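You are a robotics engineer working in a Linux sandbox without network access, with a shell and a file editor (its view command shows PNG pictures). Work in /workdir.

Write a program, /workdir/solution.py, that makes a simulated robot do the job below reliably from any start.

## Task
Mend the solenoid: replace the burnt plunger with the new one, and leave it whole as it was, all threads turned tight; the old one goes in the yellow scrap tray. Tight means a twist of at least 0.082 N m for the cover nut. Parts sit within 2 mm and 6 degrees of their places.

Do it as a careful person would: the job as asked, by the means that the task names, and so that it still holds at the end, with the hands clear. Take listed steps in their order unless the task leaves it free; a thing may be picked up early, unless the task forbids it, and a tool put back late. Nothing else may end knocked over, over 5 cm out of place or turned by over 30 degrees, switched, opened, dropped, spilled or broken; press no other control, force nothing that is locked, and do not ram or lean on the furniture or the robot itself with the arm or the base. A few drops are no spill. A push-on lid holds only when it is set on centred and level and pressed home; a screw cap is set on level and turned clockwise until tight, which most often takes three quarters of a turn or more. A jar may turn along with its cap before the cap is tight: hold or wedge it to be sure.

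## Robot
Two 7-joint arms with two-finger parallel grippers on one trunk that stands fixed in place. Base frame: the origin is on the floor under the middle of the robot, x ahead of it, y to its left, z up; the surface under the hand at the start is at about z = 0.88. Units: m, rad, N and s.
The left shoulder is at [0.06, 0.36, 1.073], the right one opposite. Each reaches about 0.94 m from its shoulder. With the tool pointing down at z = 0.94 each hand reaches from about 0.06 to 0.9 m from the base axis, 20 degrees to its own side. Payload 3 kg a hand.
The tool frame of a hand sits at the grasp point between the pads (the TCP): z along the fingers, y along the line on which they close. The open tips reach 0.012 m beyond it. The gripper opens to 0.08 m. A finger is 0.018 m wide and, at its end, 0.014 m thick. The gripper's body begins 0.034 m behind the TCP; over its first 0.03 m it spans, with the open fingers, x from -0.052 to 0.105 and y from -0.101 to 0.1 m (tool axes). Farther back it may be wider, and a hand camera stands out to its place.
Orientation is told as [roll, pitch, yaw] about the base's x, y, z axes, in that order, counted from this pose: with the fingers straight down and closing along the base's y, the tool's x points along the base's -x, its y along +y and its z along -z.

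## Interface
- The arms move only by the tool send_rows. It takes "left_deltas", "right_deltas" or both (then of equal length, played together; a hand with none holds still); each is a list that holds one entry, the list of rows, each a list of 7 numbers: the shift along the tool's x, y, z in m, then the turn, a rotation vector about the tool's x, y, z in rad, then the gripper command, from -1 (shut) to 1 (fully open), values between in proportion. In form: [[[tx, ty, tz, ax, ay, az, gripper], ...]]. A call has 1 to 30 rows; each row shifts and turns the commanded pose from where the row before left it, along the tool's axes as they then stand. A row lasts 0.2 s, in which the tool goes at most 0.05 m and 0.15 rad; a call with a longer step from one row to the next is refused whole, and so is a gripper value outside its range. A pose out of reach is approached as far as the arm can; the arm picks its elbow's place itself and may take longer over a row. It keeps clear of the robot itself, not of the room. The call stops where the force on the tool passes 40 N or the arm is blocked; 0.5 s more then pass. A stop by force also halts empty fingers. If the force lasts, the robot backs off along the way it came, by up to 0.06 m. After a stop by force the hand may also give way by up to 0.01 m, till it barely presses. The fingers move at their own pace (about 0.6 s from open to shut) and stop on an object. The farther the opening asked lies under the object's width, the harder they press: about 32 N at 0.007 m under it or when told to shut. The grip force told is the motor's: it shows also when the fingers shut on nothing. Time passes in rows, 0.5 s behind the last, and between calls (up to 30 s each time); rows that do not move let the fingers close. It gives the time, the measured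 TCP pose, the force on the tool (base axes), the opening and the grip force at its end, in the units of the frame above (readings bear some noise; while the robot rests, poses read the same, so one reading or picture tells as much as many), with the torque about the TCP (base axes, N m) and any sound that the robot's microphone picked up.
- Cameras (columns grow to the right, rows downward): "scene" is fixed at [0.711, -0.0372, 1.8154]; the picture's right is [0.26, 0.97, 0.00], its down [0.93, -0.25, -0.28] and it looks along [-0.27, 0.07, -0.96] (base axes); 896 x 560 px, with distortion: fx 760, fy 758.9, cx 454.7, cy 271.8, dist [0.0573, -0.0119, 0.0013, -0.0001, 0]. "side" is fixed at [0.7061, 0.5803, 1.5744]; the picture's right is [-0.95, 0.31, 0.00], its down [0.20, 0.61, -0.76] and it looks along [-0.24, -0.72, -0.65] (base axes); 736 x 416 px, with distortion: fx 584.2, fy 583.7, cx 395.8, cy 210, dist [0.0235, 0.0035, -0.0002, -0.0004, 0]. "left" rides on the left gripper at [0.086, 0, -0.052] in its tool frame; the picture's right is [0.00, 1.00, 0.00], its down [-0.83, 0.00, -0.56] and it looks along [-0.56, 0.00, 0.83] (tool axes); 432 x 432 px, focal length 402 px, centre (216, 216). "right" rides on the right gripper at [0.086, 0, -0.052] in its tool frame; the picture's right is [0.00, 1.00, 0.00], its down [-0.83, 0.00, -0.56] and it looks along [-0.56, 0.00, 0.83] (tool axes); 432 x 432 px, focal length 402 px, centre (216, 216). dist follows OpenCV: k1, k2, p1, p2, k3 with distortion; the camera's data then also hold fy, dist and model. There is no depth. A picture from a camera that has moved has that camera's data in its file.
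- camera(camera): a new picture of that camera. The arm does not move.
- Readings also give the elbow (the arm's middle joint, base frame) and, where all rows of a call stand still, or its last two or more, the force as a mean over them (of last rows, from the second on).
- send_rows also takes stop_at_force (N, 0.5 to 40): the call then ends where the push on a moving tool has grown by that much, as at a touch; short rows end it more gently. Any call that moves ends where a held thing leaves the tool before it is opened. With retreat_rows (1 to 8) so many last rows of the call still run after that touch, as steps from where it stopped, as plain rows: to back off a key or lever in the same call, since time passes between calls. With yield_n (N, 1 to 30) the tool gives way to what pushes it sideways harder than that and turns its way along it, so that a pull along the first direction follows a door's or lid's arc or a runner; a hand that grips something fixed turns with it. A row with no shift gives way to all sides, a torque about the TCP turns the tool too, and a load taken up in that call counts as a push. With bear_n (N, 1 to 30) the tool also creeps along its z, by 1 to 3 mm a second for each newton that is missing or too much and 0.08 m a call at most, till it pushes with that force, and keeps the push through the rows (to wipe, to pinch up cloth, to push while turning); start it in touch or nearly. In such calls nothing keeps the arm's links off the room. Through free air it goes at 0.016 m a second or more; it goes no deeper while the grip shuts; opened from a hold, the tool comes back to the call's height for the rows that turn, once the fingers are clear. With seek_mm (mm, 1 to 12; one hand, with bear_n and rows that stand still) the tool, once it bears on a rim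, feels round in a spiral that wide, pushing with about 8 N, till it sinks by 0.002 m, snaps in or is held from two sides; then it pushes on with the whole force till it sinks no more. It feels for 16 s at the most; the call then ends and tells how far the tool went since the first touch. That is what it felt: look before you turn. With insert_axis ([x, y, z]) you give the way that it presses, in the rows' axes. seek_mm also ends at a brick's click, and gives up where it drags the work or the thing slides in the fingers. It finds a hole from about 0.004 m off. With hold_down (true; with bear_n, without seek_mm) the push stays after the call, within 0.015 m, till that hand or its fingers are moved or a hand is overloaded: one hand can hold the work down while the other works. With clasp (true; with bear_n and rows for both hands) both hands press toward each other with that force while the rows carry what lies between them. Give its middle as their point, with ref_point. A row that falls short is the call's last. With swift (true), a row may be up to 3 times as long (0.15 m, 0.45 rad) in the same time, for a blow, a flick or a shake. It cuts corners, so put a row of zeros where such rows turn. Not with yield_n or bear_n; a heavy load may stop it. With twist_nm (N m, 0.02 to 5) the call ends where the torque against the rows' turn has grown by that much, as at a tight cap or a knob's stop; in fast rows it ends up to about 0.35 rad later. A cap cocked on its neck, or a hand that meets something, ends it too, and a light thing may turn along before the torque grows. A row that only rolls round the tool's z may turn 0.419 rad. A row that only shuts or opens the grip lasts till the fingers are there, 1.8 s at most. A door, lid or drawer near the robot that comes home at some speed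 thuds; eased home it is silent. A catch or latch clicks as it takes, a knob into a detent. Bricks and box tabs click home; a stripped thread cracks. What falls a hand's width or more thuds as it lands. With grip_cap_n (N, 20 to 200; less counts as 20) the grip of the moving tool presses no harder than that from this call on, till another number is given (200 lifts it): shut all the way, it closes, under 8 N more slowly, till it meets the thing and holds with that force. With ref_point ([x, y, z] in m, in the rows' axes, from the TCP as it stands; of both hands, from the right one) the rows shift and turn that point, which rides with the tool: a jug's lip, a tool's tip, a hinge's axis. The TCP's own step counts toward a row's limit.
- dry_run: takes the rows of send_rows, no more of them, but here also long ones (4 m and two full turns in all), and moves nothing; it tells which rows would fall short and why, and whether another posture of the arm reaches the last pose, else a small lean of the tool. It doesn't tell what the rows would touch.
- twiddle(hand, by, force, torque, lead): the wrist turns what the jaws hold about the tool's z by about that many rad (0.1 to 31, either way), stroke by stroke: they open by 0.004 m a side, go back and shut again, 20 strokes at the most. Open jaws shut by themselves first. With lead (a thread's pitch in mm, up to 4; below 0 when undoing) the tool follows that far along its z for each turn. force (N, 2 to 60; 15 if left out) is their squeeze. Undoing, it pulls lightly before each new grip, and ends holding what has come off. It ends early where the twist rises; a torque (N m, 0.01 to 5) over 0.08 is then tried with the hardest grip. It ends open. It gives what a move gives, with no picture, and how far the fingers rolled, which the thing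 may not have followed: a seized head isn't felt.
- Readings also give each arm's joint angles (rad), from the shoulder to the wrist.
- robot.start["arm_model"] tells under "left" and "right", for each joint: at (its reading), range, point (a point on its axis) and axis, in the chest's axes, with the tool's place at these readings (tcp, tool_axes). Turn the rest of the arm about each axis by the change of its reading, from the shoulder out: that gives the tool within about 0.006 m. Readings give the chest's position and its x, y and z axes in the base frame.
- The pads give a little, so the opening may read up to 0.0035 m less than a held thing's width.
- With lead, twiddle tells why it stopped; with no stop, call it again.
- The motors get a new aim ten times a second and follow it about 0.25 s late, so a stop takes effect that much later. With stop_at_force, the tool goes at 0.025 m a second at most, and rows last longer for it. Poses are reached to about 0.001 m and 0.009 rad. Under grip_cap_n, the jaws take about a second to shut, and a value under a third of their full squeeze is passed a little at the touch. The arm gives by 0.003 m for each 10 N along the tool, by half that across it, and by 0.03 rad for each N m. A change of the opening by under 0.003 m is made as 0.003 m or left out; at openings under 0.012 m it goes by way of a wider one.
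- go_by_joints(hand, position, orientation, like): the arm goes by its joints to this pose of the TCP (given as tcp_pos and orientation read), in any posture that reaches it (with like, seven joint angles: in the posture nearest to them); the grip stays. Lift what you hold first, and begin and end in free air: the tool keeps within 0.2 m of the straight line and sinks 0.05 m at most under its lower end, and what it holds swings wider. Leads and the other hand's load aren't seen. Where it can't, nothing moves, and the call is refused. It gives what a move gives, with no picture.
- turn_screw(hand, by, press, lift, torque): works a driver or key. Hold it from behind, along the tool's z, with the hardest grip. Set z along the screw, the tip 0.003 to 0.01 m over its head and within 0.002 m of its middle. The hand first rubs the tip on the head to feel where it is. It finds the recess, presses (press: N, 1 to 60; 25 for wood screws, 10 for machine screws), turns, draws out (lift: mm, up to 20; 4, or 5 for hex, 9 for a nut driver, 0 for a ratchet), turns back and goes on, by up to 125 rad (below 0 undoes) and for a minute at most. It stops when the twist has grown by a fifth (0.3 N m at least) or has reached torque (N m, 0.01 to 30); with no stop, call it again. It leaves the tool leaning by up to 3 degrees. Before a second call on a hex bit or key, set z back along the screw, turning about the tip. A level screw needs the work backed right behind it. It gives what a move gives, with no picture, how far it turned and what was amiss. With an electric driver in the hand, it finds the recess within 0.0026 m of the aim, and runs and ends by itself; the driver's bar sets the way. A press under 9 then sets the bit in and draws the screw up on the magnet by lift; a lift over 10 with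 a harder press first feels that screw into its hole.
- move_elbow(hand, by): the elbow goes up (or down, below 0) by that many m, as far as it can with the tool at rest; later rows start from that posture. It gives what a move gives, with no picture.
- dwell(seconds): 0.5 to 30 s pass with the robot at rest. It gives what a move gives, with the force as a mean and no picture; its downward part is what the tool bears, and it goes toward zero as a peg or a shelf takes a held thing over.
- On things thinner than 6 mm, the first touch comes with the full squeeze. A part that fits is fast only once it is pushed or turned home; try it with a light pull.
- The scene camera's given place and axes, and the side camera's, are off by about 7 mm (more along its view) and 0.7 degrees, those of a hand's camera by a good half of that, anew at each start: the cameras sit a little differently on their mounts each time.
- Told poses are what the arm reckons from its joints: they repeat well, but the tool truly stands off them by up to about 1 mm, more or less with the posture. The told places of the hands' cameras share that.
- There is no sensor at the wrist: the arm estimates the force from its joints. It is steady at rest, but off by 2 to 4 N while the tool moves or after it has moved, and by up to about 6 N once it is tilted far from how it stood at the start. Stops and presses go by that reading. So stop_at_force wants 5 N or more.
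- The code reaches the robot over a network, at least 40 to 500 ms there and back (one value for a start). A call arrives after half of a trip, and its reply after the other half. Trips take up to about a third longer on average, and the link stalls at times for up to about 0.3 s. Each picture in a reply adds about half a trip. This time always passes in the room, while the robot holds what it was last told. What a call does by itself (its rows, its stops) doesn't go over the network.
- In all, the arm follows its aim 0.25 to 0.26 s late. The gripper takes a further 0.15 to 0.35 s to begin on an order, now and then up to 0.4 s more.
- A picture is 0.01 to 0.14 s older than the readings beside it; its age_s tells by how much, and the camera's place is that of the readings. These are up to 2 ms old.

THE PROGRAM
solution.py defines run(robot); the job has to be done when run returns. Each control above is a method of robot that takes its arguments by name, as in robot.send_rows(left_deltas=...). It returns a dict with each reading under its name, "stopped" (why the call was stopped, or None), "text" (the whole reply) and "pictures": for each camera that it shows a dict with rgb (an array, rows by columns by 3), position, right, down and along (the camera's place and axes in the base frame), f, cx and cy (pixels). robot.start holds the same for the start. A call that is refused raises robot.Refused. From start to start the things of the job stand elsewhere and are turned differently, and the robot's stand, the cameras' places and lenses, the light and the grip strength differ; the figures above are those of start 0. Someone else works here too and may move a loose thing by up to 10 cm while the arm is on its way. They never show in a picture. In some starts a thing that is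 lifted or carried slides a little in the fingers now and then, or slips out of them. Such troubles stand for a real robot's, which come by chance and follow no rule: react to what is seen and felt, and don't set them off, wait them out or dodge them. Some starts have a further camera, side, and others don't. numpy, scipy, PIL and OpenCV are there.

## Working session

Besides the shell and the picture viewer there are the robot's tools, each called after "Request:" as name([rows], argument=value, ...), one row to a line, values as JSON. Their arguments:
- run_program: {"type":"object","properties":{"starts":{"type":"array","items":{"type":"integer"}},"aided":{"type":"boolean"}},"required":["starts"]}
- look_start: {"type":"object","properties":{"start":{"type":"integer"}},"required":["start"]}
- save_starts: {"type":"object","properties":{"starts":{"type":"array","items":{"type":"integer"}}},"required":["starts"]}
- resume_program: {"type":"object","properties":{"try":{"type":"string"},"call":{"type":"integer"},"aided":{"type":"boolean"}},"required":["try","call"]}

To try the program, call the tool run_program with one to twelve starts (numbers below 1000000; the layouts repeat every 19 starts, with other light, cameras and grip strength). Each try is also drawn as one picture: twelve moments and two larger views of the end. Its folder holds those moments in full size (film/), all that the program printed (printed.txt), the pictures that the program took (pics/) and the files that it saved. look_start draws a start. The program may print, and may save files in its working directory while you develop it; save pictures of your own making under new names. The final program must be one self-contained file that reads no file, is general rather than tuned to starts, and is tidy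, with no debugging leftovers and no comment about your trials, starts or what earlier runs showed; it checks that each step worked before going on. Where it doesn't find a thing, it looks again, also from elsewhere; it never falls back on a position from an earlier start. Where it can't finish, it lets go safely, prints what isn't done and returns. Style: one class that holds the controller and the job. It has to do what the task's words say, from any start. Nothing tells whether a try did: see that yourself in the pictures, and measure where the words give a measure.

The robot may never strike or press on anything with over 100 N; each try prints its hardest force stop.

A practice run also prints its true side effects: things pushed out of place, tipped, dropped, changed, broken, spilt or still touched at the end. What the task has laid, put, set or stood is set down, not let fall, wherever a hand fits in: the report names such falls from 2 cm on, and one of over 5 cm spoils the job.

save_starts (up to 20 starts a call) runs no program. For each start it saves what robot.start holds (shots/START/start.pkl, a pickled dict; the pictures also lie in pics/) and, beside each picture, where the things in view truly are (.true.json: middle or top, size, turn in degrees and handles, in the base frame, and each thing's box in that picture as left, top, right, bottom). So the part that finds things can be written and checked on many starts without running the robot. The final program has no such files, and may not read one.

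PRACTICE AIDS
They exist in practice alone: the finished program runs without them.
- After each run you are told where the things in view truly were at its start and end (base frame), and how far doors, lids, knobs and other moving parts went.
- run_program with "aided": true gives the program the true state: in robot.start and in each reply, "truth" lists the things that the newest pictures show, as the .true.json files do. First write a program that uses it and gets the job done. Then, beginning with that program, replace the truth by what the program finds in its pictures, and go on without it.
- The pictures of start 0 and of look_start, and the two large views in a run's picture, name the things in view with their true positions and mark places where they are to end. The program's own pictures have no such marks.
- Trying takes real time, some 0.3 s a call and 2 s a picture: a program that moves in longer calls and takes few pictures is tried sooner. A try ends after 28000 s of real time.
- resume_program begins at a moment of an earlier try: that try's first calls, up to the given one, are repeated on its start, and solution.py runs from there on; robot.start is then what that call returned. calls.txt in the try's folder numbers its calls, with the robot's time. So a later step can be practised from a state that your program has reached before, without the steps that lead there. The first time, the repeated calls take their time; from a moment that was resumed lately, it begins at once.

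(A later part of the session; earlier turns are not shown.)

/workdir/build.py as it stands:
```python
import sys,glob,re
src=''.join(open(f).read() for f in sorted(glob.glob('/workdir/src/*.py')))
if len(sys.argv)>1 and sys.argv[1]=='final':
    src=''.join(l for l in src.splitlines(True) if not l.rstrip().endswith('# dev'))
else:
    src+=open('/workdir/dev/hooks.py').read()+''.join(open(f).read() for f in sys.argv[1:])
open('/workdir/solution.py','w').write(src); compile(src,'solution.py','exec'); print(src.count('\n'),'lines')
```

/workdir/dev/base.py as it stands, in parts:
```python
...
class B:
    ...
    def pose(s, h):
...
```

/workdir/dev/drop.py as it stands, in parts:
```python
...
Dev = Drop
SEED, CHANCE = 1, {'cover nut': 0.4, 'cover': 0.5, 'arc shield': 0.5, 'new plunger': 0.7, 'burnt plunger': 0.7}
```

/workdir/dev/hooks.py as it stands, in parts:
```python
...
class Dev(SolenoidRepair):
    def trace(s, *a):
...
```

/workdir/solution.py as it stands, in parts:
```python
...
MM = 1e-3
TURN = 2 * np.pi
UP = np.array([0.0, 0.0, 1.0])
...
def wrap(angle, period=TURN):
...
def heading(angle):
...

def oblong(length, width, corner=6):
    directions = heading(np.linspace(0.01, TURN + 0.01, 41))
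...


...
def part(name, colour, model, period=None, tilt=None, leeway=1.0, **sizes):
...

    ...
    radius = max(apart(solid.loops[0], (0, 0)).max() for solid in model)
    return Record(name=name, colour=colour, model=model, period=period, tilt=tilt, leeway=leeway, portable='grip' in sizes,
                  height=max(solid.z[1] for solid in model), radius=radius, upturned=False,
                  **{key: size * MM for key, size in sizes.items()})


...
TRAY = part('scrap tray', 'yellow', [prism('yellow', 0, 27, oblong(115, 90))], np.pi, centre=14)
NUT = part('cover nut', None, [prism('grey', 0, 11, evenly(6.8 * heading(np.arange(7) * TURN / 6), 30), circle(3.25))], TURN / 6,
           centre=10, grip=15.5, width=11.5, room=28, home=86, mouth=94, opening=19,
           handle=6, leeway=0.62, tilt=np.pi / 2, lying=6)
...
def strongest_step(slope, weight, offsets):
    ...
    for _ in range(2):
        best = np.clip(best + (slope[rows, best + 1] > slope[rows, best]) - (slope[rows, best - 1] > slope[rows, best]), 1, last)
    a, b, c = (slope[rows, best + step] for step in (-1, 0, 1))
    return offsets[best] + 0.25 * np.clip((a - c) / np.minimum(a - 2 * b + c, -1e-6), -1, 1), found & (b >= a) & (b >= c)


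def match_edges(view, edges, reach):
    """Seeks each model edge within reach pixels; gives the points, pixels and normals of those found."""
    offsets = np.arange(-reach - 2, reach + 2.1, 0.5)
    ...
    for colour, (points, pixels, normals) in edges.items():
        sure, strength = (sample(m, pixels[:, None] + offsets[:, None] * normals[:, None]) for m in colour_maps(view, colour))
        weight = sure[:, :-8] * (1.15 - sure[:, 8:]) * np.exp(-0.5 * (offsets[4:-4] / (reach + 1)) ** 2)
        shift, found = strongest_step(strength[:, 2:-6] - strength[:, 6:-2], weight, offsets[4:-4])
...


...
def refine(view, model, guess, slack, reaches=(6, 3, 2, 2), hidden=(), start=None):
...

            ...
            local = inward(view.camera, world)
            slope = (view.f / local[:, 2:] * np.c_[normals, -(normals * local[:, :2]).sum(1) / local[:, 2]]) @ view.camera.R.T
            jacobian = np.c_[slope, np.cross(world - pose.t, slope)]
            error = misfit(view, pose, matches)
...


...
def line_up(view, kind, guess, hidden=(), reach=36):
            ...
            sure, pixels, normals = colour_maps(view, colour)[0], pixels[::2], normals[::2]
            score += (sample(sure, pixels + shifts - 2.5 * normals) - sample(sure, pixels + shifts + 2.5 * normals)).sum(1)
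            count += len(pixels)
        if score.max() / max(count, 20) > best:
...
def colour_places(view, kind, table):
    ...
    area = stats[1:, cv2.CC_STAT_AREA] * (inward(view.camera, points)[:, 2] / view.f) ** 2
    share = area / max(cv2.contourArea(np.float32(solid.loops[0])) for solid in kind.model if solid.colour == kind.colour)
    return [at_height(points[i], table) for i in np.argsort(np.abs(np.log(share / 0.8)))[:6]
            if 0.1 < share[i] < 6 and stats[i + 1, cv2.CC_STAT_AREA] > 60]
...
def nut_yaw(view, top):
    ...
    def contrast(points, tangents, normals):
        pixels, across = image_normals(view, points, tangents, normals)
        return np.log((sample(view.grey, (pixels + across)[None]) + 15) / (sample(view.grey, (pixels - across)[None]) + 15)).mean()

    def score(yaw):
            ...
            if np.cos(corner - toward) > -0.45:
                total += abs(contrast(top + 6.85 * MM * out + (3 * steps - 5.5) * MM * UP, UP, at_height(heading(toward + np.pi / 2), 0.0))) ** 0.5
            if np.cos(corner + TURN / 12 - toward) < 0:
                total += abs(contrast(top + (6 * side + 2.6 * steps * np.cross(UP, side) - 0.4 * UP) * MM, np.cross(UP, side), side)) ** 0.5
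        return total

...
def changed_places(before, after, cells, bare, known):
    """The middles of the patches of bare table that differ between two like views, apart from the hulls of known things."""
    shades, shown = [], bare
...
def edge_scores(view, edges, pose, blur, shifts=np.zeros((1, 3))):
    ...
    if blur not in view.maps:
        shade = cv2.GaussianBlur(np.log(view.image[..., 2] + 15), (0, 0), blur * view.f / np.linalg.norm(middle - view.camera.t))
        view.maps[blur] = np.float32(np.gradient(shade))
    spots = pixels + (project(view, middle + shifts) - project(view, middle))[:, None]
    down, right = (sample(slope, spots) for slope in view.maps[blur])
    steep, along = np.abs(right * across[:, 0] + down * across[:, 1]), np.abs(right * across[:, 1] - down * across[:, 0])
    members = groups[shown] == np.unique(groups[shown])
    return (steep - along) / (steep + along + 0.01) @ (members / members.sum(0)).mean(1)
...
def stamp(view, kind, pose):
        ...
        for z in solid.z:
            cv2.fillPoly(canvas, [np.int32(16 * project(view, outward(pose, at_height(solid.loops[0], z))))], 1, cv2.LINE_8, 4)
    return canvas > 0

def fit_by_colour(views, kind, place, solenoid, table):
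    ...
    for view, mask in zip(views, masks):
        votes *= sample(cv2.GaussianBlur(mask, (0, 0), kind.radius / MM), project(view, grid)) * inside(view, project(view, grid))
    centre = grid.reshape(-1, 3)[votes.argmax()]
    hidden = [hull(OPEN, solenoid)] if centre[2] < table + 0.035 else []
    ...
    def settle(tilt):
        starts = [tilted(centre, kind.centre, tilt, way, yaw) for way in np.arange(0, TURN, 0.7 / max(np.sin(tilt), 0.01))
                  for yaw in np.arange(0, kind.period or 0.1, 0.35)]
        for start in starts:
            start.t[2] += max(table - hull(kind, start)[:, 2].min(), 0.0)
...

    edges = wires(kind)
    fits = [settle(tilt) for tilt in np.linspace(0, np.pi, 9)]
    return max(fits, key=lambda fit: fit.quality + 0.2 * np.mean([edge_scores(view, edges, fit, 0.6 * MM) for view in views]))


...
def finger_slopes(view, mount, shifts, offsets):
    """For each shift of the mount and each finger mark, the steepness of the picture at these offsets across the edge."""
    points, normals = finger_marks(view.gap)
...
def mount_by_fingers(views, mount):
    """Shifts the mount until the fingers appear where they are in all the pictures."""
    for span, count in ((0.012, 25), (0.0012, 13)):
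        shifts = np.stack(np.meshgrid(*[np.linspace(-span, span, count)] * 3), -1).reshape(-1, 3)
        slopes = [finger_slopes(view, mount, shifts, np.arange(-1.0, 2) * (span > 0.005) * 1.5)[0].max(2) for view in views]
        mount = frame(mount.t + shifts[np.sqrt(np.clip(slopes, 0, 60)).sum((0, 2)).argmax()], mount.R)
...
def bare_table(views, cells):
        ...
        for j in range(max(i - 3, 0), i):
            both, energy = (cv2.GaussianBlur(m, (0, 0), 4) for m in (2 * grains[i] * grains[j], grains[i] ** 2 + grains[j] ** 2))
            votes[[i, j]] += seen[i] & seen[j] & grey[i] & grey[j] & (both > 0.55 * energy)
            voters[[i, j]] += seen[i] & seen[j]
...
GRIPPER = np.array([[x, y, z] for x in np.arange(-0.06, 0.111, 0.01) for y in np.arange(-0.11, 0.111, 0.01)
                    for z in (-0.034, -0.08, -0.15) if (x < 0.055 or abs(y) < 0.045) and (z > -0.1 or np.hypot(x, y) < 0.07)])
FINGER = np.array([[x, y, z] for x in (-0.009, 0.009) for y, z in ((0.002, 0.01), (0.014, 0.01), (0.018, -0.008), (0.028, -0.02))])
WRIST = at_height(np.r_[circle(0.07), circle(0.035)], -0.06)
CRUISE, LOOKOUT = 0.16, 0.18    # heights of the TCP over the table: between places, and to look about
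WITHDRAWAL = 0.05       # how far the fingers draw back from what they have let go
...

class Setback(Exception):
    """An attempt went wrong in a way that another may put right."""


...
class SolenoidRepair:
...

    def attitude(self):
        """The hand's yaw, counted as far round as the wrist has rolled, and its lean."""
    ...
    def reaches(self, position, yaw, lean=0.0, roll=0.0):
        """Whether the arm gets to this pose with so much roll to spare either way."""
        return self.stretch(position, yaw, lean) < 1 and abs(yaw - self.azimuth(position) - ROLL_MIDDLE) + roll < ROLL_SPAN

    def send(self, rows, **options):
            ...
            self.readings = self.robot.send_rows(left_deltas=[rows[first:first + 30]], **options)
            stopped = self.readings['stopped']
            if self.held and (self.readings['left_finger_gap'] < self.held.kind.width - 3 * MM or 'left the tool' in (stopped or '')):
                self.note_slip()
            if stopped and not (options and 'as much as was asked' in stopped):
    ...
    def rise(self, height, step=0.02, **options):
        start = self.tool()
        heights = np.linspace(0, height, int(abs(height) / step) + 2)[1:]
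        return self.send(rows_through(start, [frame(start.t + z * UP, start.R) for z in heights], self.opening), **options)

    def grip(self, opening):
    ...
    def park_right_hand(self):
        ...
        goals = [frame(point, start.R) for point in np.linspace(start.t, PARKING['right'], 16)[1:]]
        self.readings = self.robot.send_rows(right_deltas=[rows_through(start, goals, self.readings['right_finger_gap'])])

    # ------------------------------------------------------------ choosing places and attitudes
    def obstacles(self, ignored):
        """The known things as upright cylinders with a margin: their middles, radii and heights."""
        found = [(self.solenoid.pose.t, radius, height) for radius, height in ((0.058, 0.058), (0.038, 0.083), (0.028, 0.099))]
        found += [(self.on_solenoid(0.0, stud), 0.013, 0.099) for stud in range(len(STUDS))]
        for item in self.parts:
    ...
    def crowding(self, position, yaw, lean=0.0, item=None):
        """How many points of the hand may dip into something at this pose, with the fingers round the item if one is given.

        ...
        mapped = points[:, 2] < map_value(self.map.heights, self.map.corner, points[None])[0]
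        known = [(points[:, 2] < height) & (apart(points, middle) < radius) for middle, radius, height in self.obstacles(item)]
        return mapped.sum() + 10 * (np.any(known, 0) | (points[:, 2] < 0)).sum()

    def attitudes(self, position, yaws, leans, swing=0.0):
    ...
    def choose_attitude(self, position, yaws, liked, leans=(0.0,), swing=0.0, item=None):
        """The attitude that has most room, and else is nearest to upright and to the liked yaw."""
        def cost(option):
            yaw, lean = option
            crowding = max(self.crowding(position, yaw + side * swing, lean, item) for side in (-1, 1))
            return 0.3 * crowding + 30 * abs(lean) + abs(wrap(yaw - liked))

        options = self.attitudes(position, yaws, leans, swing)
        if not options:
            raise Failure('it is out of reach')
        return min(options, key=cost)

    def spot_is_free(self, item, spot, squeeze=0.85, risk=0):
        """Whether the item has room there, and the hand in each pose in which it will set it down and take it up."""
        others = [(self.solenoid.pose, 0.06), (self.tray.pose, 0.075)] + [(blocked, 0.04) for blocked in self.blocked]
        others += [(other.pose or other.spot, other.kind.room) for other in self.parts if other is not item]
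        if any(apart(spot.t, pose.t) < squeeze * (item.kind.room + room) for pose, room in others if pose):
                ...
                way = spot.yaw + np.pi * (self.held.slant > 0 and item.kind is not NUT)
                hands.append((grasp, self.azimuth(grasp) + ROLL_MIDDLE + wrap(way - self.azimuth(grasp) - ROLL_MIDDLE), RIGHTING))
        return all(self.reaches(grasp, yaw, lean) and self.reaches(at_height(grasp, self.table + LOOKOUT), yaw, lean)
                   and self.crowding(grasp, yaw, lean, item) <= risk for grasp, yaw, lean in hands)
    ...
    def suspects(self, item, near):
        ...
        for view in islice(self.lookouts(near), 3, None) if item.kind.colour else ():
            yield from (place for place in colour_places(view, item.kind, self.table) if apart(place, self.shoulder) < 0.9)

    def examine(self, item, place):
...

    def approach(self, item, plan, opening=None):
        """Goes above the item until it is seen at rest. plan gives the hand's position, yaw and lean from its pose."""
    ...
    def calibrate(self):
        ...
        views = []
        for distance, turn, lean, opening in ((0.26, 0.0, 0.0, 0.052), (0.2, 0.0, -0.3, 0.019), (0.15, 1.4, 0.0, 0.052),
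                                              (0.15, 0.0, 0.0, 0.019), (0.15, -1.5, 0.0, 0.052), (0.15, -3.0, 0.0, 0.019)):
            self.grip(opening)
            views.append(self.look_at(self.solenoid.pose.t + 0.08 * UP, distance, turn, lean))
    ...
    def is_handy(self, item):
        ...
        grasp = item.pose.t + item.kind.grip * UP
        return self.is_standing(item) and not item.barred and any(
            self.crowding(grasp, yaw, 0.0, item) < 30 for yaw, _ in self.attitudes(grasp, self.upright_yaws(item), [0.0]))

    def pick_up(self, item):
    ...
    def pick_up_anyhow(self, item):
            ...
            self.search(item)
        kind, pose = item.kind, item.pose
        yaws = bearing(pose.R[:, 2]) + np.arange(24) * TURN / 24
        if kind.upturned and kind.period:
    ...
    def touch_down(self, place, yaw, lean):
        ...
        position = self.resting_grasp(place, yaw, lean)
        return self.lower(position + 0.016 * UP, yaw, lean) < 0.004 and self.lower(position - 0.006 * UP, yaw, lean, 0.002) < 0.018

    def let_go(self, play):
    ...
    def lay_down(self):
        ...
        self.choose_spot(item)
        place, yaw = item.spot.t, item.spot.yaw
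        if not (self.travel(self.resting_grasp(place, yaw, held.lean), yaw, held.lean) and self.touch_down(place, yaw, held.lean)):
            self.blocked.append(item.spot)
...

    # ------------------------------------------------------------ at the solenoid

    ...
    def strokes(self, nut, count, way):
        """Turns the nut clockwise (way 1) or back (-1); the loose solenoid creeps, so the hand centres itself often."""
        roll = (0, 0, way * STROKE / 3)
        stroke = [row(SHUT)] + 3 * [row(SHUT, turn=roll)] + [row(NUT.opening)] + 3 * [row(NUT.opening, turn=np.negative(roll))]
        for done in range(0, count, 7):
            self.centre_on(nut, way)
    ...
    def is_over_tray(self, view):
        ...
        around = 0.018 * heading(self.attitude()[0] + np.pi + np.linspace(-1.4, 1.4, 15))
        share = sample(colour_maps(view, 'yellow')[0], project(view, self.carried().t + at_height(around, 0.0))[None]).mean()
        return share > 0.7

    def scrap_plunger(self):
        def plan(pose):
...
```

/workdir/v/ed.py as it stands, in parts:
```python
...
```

```bash
cd /workdir; rm -rf src_026; cp -r src src_026; cat > /tmp/e1.py <<'EOF'
exec(open('v/ed.py').read())
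sub(B, '''NUT = part('cover nut', None, [prism('grey', 0, 11, evenly(6.8 * heading(np.arange(7) * TURN / 6), 30), circle(3.25))], TURN / 6,
''', '''NUT = part('cover nut', None, [prism('grey', 0, 11, hexagon(6.8), circle(3.25))], TURN / 6,
''')
sub(B, '''def oblong(''', '''def hexagon(radius):
    return evenly(radius * heading(np.arange(7) * TURN / 6), 30)


def oblong(''')
sub(B, '''    return Record(name=name, colour=colour, model=model, period=period, tilt=tilt, leeway=leeway, portable='grip' in sizes,
                  height=max(solid.z[1] for solid in model), radius=radius, upturned=False,
''', '''    return Record(name=name, colour=colour, model=model, period=period, tilt=tilt, leeway=leeway, radius=radius,
                  height=max(solid.z[1] for solid in model), portable='grip' in sizes, upturned=False,
''')
sub(C, '''        best = np.clip(best + (slope[rows, best + 1] > slope[rows, best]) - (slope[rows, best - 1] > slope[rows, best]), 1, last)
    a, b, c = (slope[rows, best + step] for step in (-1, 0, 1))
    return offsets[best] + 0.25 * np.clip((a - c) / np.minimum(a - 2 * b + c, -1e-6), -1, 1), found & (b >= a) & (b >= c)
''', '''        a, b, c = (slope[rows, best + step] for step in (-1, 0, 1))
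        best = np.clip(best + (c > b) - (a > b), 1, last)
    a, b, c = (slope[rows, best + step] for step in (-1, 0, 1))
    between = np.clip((a - c) / np.minimum(a - 2 * b + c, -1e-6), -1, 1)
    return offsets[best] + 0.25 * between, found & (b >= a) & (b >= c)
''')
sub(C, '''        sure, strength = (sample(m, pixels[:, None] + offsets[:, None] * normals[:, None]) for m in colour_maps(view, colour))
''', '''        spots = pixels[:, None] + offsets[:, None] * normals[:, None]
        sure, strength = (sample(layer, spots) for layer in colour_maps(view, colour))
''')
sub(C, '''            slope = (view.f / local[:, 2:] * np.c_[normals, -(normals * local[:, :2]).sum(1) / local[:, 2]]) @ view.camera.R.T
''', '''            by_depth = -(normals * local[:, :2]).sum(1) / local[:, 2]
            slope = (view.f / local[:, 2:] * np.c_[normals, by_depth]) @ view.camera.R.T
''')
sub(D, '''            score += (sample(sure, pixels + shifts - 2.5 * normals) - sample(sure, pixels + shifts + 2.5 * normals)).sum(1)
''', '''            within, beyond = (sample(sure, pixels + shifts + step * normals) for step in (-2.5, 2.5))
            score += (within - beyond).sum(1)
''')
sub(D, '''    share = area / max(cv2.contourArea(np.float32(solid.loops[0])) for solid in kind.model if solid.colour == kind.colour)
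''', '''    faces = [np.float32(solid.loops[0]) for solid in kind.model if solid.colour == kind.colour]
    share = area / max(map(cv2.contourArea, faces))
''')
sub(D, '''        return np.log((sample(view.grey, (pixels + across)[None]) + 15) / (sample(view.grey, (pixels - across)[None]) + 15)).mean()
''', '''        beyond, within = sample(view.grey, np.array([pixels + across, pixels - across])) + 15
        return abs(np.log(beyond / within).mean()) ** 0.5
''')
sub(D, '''                total += abs(contrast(top + 6.85 * MM * out + (3 * steps - 5.5) * MM * UP, UP, at_height(heading(toward + np.pi / 2), 0.0))) ** 0.5
''', '''                sideways = at_height(heading(toward + np.pi / 2), 0.0)
                total += contrast(top + (6.85 * out + (3 * steps - 5.5) * UP) * MM, UP, sideways)
''')
sub(D, '''                total += abs(contrast(top + (6 * side + 2.6 * steps * np.cross(UP, side) - 0.4 * UP) * MM, np.cross(UP, side), side)) ** 0.5
''', '''                along = np.cross(UP, side)
                total += contrast(top + (6 * side + 2.6 * steps * along - 0.4 * UP) * MM, along, side)
''')
sub(D, '"""The middles of the patches of bare table that differ between two like views, apart from the hulls of known things."""',
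       '"""The middles of the patches of bare table that differ between two like views, outside the known hulls."""')
sub(D, '''        shade = cv2.GaussianBlur(np.log(view.image[..., 2] + 15), (0, 0), blur * view.f / np.linalg.norm(middle - view.camera.t))
        view.maps[blur] = np.float32(np.gradient(shade))
''', '''        sigma = blur * view.f / np.linalg.norm(middle - view.camera.t)
        view.maps[blur] = np.float32(np.gradient(cv2.GaussianBlur(np.log(view.image[..., 2] + 15), (0, 0), sigma)))
''')
sub(D, '''    steep, along = np.abs(right * across[:, 0] + down * across[:, 1]), np.abs(right * across[:, 1] - down * across[:, 0])
''', '''    steep = np.abs(right * across[:, 0] + down * across[:, 1])
    along = np.abs(right * across[:, 1] - down * across[:, 0])
''')
sub(D, '''            cv2.fillPoly(canvas, [np.int32(16 * project(view, outward(pose, at_height(solid.loops[0], z))))], 1, cv2.LINE_8, 4)
''', '''            face = project(view, outward(pose, at_height(solid.loops[0], z)))
            cv2.fillPoly(canvas, [np.int32(16 * face)], 1, cv2.LINE_8, 4)
''')
sub(D, '''        votes *= sample(cv2.GaussianBlur(mask, (0, 0), kind.radius / MM), project(view, grid)) * inside(view, project(view, grid))
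''', '''        pixels = project(view, grid)
        votes *= sample(cv2.GaussianBlur(mask, (0, 0), kind.radius / MM), pixels) * inside(view, pixels)
''')
sub(D, '''        starts = [tilted(centre, kind.centre, tilt, way, yaw) for way in np.arange(0, TURN, 0.7 / max(np.sin(tilt), 0.01))
                  for yaw in np.arange(0, kind.period or 0.1, 0.35)]
''', '''        ways, yaws = np.arange(0, TURN, 0.7 / max(np.sin(tilt), 0.01)), np.arange(0, kind.period or 0.1, 0.35)
        starts = [tilted(centre, kind.centre, tilt, way, yaw) for way in ways for yaw in yaws]
''')
sub(D, '''    edges = wires(kind)
    fits = [settle(tilt) for tilt in np.linspace(0, np.pi, 9)]
    return max(fits, key=lambda fit: fit.quality + 0.2 * np.mean([edge_scores(view, edges, fit, 0.6 * MM) for view in views]))
''', '''    def merit(fit):
        return fit.quality + 0.2 * np.mean([edge_scores(view, wires(kind), fit, 0.6 * MM) for view in views])

    return max(map(settle, np.linspace(0, np.pi, 9)), key=merit)
''')
sub(D, '"""For each shift of the mount and each finger mark, the steepness of the picture at these offsets across the edge."""',
       '"""For each shift of the mount and each finger mark, the picture\'s slope at these offsets across the edge."""')
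sub(D, '''    for span, count in ((0.012, 25), (0.0012, 13)):
''', '''    for span, count, offsets in ((0.012, 25, np.array([-1.5, 0.0, 1.5])), (0.0012, 13, np.zeros(1))):
''')
sub(D, "np.arange(-1.0, 2) * (span > 0.005) * 1.5)[0].max(2)", "offsets)[0].max(2)")
sub(D, '''            both, energy = (cv2.GaussianBlur(m, (0, 0), 4) for m in (2 * grains[i] * grains[j], grains[i] ** 2 + grains[j] ** 2))
''', '''            both = cv2.GaussianBlur(2 * grains[i] * grains[j], (0, 0), 4)
            energy = cv2.GaussianBlur(grains[i] ** 2 + grains[j] ** 2, (0, 0), 4)
''')
sub(J, '''                    for z in (-0.034, -0.08, -0.15) if (x < 0.055 or abs(y) < 0.045) and (z > -0.1 or np.hypot(x, y) < 0.07)])
FINGER = np.array([[x, y, z] for x in (-0.009, 0.009) for y, z in ((0.002, 0.01), (0.014, 0.01), (0.018, -0.008), (0.028, -0.02))])
''', '''                    for z in (-0.034, -0.08, -0.15)
                    if (x < 0.055 or abs(y) < 0.045) and (z > -0.1 or np.hypot(x, y) < 0.07)])
FINGER = np.array([[x, y, z] for x in (-9, 9) for y, z in ((2, 10), (14, 10), (18, -8), (28, -20))]) * MM
''')
sub(J, '''        return self.stretch(position, yaw, lean) < 1 and abs(yaw - self.azimuth(position) - ROLL_MIDDLE) + roll < ROLL_SPAN
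''', '''        return self.stretch(position, yaw, lean) < 1 and abs(yaw - self.middle_yaw(position)) + roll < ROLL_SPAN
''')
sub(J, '''    def attitude(self):''', '''    def middle_yaw(self, point):
        return self.azimuth(point) + ROLL_MIDDLE

    def attitude(self):''')
sub(J, '''            stopped = self.readings['stopped']
            if self.held and (self.readings['left_finger_gap'] < self.held.kind.width - 3 * MM or 'left the tool' in (stopped or '')):
''', '''            stopped, gap = self.readings['stopped'] or '', self.readings['left_finger_gap']
            if self.held and (gap < self.held.kind.width - 3 * MM or 'left the tool' in stopped):
''')
sub(J, '''        heights = np.linspace(0, height, int(abs(height) / step) + 2)[1:]
        return self.send(rows_through(start, [frame(start.t + z * UP, start.R) for z in heights], self.opening), **options)
''', '''        goals = [frame(start.t + z * UP, start.R) for z in np.linspace(0, height, int(abs(height) / step) + 2)[1:]]
        return self.send(rows_through(start, goals, self.opening), **options)
''')
sub(J, '''        self.readings = self.robot.send_rows(right_deltas=[rows_through(start, goals, self.readings['right_finger_gap'])])
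''', '''        rows = rows_through(start, goals, self.readings['right_finger_gap'])
        self.readings = self.robot.send_rows(right_deltas=[rows])
''')
sub(J, '''        found = [(self.solenoid.pose.t, radius, height) for radius, height in ((0.058, 0.058), (0.038, 0.083), (0.028, 0.099))]
''', '''        found = [(self.solenoid.pose.t, *size) for size in ((0.058, 0.058), (0.038, 0.083), (0.028, 0.099))]
''')
sub(J, '''"""How many points of the hand may dip into something at this pose, with the fingers round the item if one is given.''',
       '''"""How many points of the hand may dip into something at this pose, with the fingers round the item, if any.''')
sub(J, '''        known = [(points[:, 2] < height) & (apart(points, middle) < radius) for middle, radius, height in self.obstacles(item)]
''', '''        known = [(points[:, 2] < height) & (apart(points, middle) < radius)
                 for middle, radius, height in self.obstacles(item)]
''')
sub(J, '''                hands.append((grasp, self.azimuth(grasp) + ROLL_MIDDLE + wrap(way - self.azimuth(grasp) - ROLL_MIDDLE), RIGHTING))
''', '''                hands.append((grasp, self.middle_yaw(grasp) + wrap(way - self.middle_yaw(grasp)), RIGHTING))
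''')
sub(J, '''            yield from (place for place in colour_places(view, item.kind, self.table) if apart(place, self.shoulder) < 0.9)
''', '''            places = colour_places(view, item.kind, self.table)
            yield from (place for place in places if apart(place, self.shoulder) < 0.9)
''')
sub(J, '''        for distance, turn, lean, opening in ((0.26, 0.0, 0.0, 0.052), (0.2, 0.0, -0.3, 0.019), (0.15, 1.4, 0.0, 0.052),
                                              (0.15, 0.0, 0.0, 0.019), (0.15, -1.5, 0.0, 0.052), (0.15, -3.0, 0.0, 0.019)):
''', '''        for distance, turn, lean, opening in CALIBRATION_VIEWS:
''')
sub(J, '''

class Setback''', '''
CALIBRATION_VIEWS = [(0.26, 0.0, 0.0, 0.052), (0.2, 0.0, -0.3, 0.019), (0.15, 1.4, 0.0, 0.052),
                     (0.15, 0.0, 0.0, 0.019), (0.15, -1.5, 0.0, 0.052), (0.15, -3.0, 0.0, 0.019)]


class Setback''')
sub(J, '''        return self.is_standing(item) and not item.barred and any(
            self.crowding(grasp, yaw, 0.0, item) < 30 for yaw, _ in self.attitudes(grasp, self.upright_yaws(item), [0.0]))
''', '''        options = self.attitudes(grasp, self.upright_yaws(item), [0.0]) if self.is_standing(item) else []
        return not item.barred and any(self.crowding(grasp, *option, item) < 30 for option in options)
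''')
between(J, "        def cost(option):\n            outcome, crowding", "        kind, pose = item.kind, item.pose\n        yaws", '''        def cost(option):
            yaw, lean = option
            outcome = grasp_outcome(kind, pose, yaw, lean)
            crowding = self.crowding(leaning_grasp(kind, pose, yaw, lean), yaw, lean, item)
            barred = sum(abs(wrap(yaw - old[0])) < 0.5 and abs(lean - old[1]) < 0.2 for old in item.barred)
            left_over = 2 * abs(outcome.slant - outcome.lean) if outcome.stands else 9
            from_below = abs(outcome.slant) > 1.65 and not kind.upturned
            skew = (4 if kind is NUT else 40) * outcome.skew ** 2 + outcome.skew
            ease = abs(lean) + abs(outcome.lean) + 0.2 * abs(yaw - self.azimuth(pose.t))
            return np.sqrt(crowding) + 12 * barred + left_over + 100 * from_below + skew + ease

        if item.kind.colour and self.is_standing(item):
            self.look_again(item, self.look_at(middle_of(item.kind, item.pose), 0.2))
''')
sub(J, '''    def approach(self, item, plan''', '''    def look_again(self, item, view):
        if not self.see(item, view):
            self.search(item)

    def approach(self, item, plan''')
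sub(J, '''        return self.lower(position + 0.016 * UP, yaw, lean) < 0.004 and self.lower(position - 0.006 * UP, yaw, lean, 0.002) < 0.018
''', '''        return (self.lower(position + 0.016 * UP, yaw, lean) < 0.004
                and self.lower(position - 0.006 * UP, yaw, lean, 0.002) < 0.018)
''')
between(J, "        place, yaw = item.spot.t, item.spot.yaw\n", "    # ------------------------------------------------------------ at the solenoid", '''        place, yaw, lean = item.spot.t, item.spot.yaw, held.lean
        if not (self.travel(self.resting_grasp(place, yaw, lean), yaw, lean) and self.touch_down(place, yaw, lean)):
            self.blocked.append(item.spot)
            raise Setback(f'something is in the way of the {item.kind.name}')
        self.trace('set down', self.held.kind.name, (self.carried().t - item.spot.t) * 1e3, held.stands, held.lean)  # dev
        if item.kind.upturned:
            # Drawn toward the hand with its edge pressed on the table, the part tips between the pads.
            self.move(self.tool().t + at_height(np.sign(lean) * DRAG * heading(yaw), -0.006), yaw, lean, 0.003)
        item.pose, item.yaw = upright(place, yaw_of(self.carried())), yaw
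        self.let_go(0.012)
        if held.stands and not item.kind.upturned:
            self.look_again(item, self.look_at(place, 0.2) if lean else self.look())
        else:
            self.search(item)

''')
sub(J, '''        roll = (0, 0, way * STROKE / 3)
        stroke = [row(SHUT)] + 3 * [row(SHUT, turn=roll)] + [row(NUT.opening)] + 3 * [row(NUT.opening, turn=np.negative(roll))]
''', '''        roll = np.array([0, 0, way * STROKE / 3])
        stroke = [row(SHUT)] + 3 * [row(SHUT, turn=roll)] + [row(NUT.opening)] + 3 * [row(NUT.opening, turn=-roll)]
''')
sub(J, '''        share = sample(colour_maps(view, 'yellow')[0], project(view, self.carried().t + at_height(around, 0.0))[None]).mean()
        self.trace('over tray', share)  # dev
        return share > 0.7
''', '''        pixels = project(view, self.carried().t + at_height(around, 0.0))
        self.trace('over tray', sample(colour_maps(view, 'yellow')[0], pixels[None]).mean())  # dev
        return sample(colour_maps(view, 'yellow')[0], pixels[None]).mean() > 0.7
''')
EOF
python /tmp/e1.py;  python build.py final; awk 'length>120' solution.py; python v/lint.py; sed -n '/^PROBES/,/^class Setback/p' solution.py; cat v/bench.py | head -30
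```

```text
1695 lines
undefined set()
no attr set()
unused ['__init__']
long lines 0
PROBES = [(0, 0), (1, 0), (-1, 0), (0.5, 0.9), (-0.5, -0.9), (0.5, -0.9), (-0.5, 0.9), (0, 0), (2, 0), (-2, 0),
          (1.5, 0.9), (-1.5, -0.9), (1.5, -0.9), (-1.5, 0.9), (0, 1.8), (0, -1.8)]

CALIBRATION_VIEWS = [(0.26, 0.0, 0.0, 0.052), (0.2, 0.0, -0.3, 0.019), (0.15, 1.4, 0.0, 0.052),
                     (0.15, 0.0, 0.0, 0.019), (0.15, -1.5, 0.0, 0.052), (0.15, -3.0, 0.0, 0.019)]


class Setback(Exception):
exec(open('/workdir/v/t3.py').read().split("if __name__")[0])
import glob,time
KINDS={'cover nut':NUT,'cover':COVER,'arc shield':SHIELD,'new plunger':NEW,'burnt plunger':BURNT}
def cases(pat='*',kinds=None):
    for f in sorted(glob.glob(f'/workdir/v/cases_{pat}.pkl')):
        cs=pickle.load(open(f,'rb'))
        if not cs: continue
        M,S=loadmap(cs[0]['run'])
        for c in cs:
            if kinds and c['kind'] not in kinds: continue
            c=Record(**c); c.map=M; c.K=KINDS[c.kind]; c.sol.t[2]=c.table; c.tray.t[2]=c.table
            c.place[2]=c.table+(.08 if c.place[2]>.93 else 0)
            c.tag=f'{c.run[2:3]}_{c.run[9:]}:{c.p}'
            def views(c=c):
                for e in c.es:
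                    if e['pic']['rgb'].ndim<3: e['pic']['rgb']=cv2.imdecode(e['pic']['rgb'],1)
                return [V(e) for e in c.es]
            c.views=views
            yield c
def err(c,mid):
    if not c.truth: return 999,None
    t=min(c.truth,key=lambda t:np.linalg.norm(np.array(t['centre'])-mid)); return round(np.linalg.norm(np.array(t['centre'])-mid)*1e3),t['tilt']
def show(v,kind,pose,w=150,sc=2,at=None):
    im=cv2.resize(v.raw,None,fx=sc,fy=sc,interpolation=cv2.INTER_CUBIC)
    p,t,a,b,sharp=wires(kind); fr=[((inward(pose,v.camera.t)-p)*n).sum(1)>0 for n in (a,b)]
    for u in project(v,outward(pose,p[np.where(sharp,fr[0]|fr[1],fr[0]!=fr[1])])): cv2.circle(im,tuple(np.int32((u+.5)*sc)),1,(255,0,255),-1)
    c=np.int32(project(v,middle_of(kind,pose) if at is None else at)*sc); im=np.pad(im,((w,w),(w,w),(0,0))); c=np.clip(c,0,432*sc-1)
    return im[c[1]:c[1]+2*w,c[0]:c[0]+2*w].copy()
```

```bash
cd /workdir; cat > /tmp/c3.py <<'EOF'
import glob,pickle,numpy as np,cv2
def ns(d):
    g={}; exec(''.join(open(f).read() for f in sorted(glob.glob(d+'/*.py'))),g); return g
L=pickle.load(open('runs/026_start117/log.pkl','rb'))
for e in L: e['pic']['rgb']=cv2.imdecode(e['pic']['rgb'],1)
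out=[]
for d in ('src_026','src'):
    g=ns(d); globals().update({k:v for k,v in g.items() if not k.startswith('__')})
    def V(e):
        r=e['read']; tool=frame(r['left_tcp_pos'],Rotation.from_euler('xyz',r['left_orientation']).as_matrix()@tool_axes(0.))
        return make_view(e['pic'],compose(tool,frame(*e['mount'])),tool,r['left_finger_gap'])
    res=[]
    res.append(mount_by_fingers([V(L[1]),V(L[2])],frame(*L[1]['mount'])).t)
    f=find_part(V(L[2]),CLOSED,.88)[0]; res+=[f.t,f.R.ravel(),[f.quality]]
    M=map_table([V(e) for e in L if e['tag']=='find the parts' and e['cam']=='left' and e['read']['left_finger_gap']>.07],.88,np.array([.55,.2,.88])); res+=[[M.room.sum(),M.heights.sum()]]
    f=fit_by_colour([V(L[i]) for i in (75,76,77)],COVER,np.array([.4,.31,.88]),upright([.433,.116,.88]),.88); res+=[f.t,[f.quality]]
    for i,e in enumerate(L):
        if e['tag'].startswith('screw on') and abs(e['read']['left_tcp_pos'][2]-.94)<.004:
            v=V(e); top,q=nut_near(v,at_height(v.tool.t,.89),.008); res.append([nut_yaw(v,top),q])
    out.append(np.concatenate(res)); print(len(out[-1]))
print(np.abs(out[0]-out[1]).max()); print(np.round(out[1],3))
EOF
python /tmp/c3.py; sed -i 's/^SEED, CHANCE = 1,/SEED, CHANCE = 2,/' dev/drop.py; sed -i "s/'cover nut': 0.4, 'cover': 0.5, 'arc shield': 0.5, 'new plunger': 0.7, 'burnt plunger': 0.7/'cover nut': 0.25, 'cover': 0.4, 'arc shield': 0.35, 'new plunger': 0.5, 'burnt plunger': 0.5/" dev/drop.py; python build.py
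```

```text
28
28
0.0
[ 8.6000000e-02 -3.0000000e-03 -5.0000000e-02  4.3000000e-01
  1.2100000e-01  8.8100000e-01  3.5000000e-02 -9.9900000e-01
 -0.0000000e+00  9.9900000e-01  3.5000000e-02  0.0000000e+00
 -0.0000000e+00 -0.0000000e+00  1.0000000e+00  9.7600000e-01
  1.9695900e+03  2.8710539e+04  4.0300000e-01  3.0900000e-01
  8.8000000e-01  8.9200000e-01  1.3100000e-01  8.5900000e-01
  3.0500000e-01  8.6100000e-01  3.4900000e-01  9.0800000e-01]
1752 lines
```

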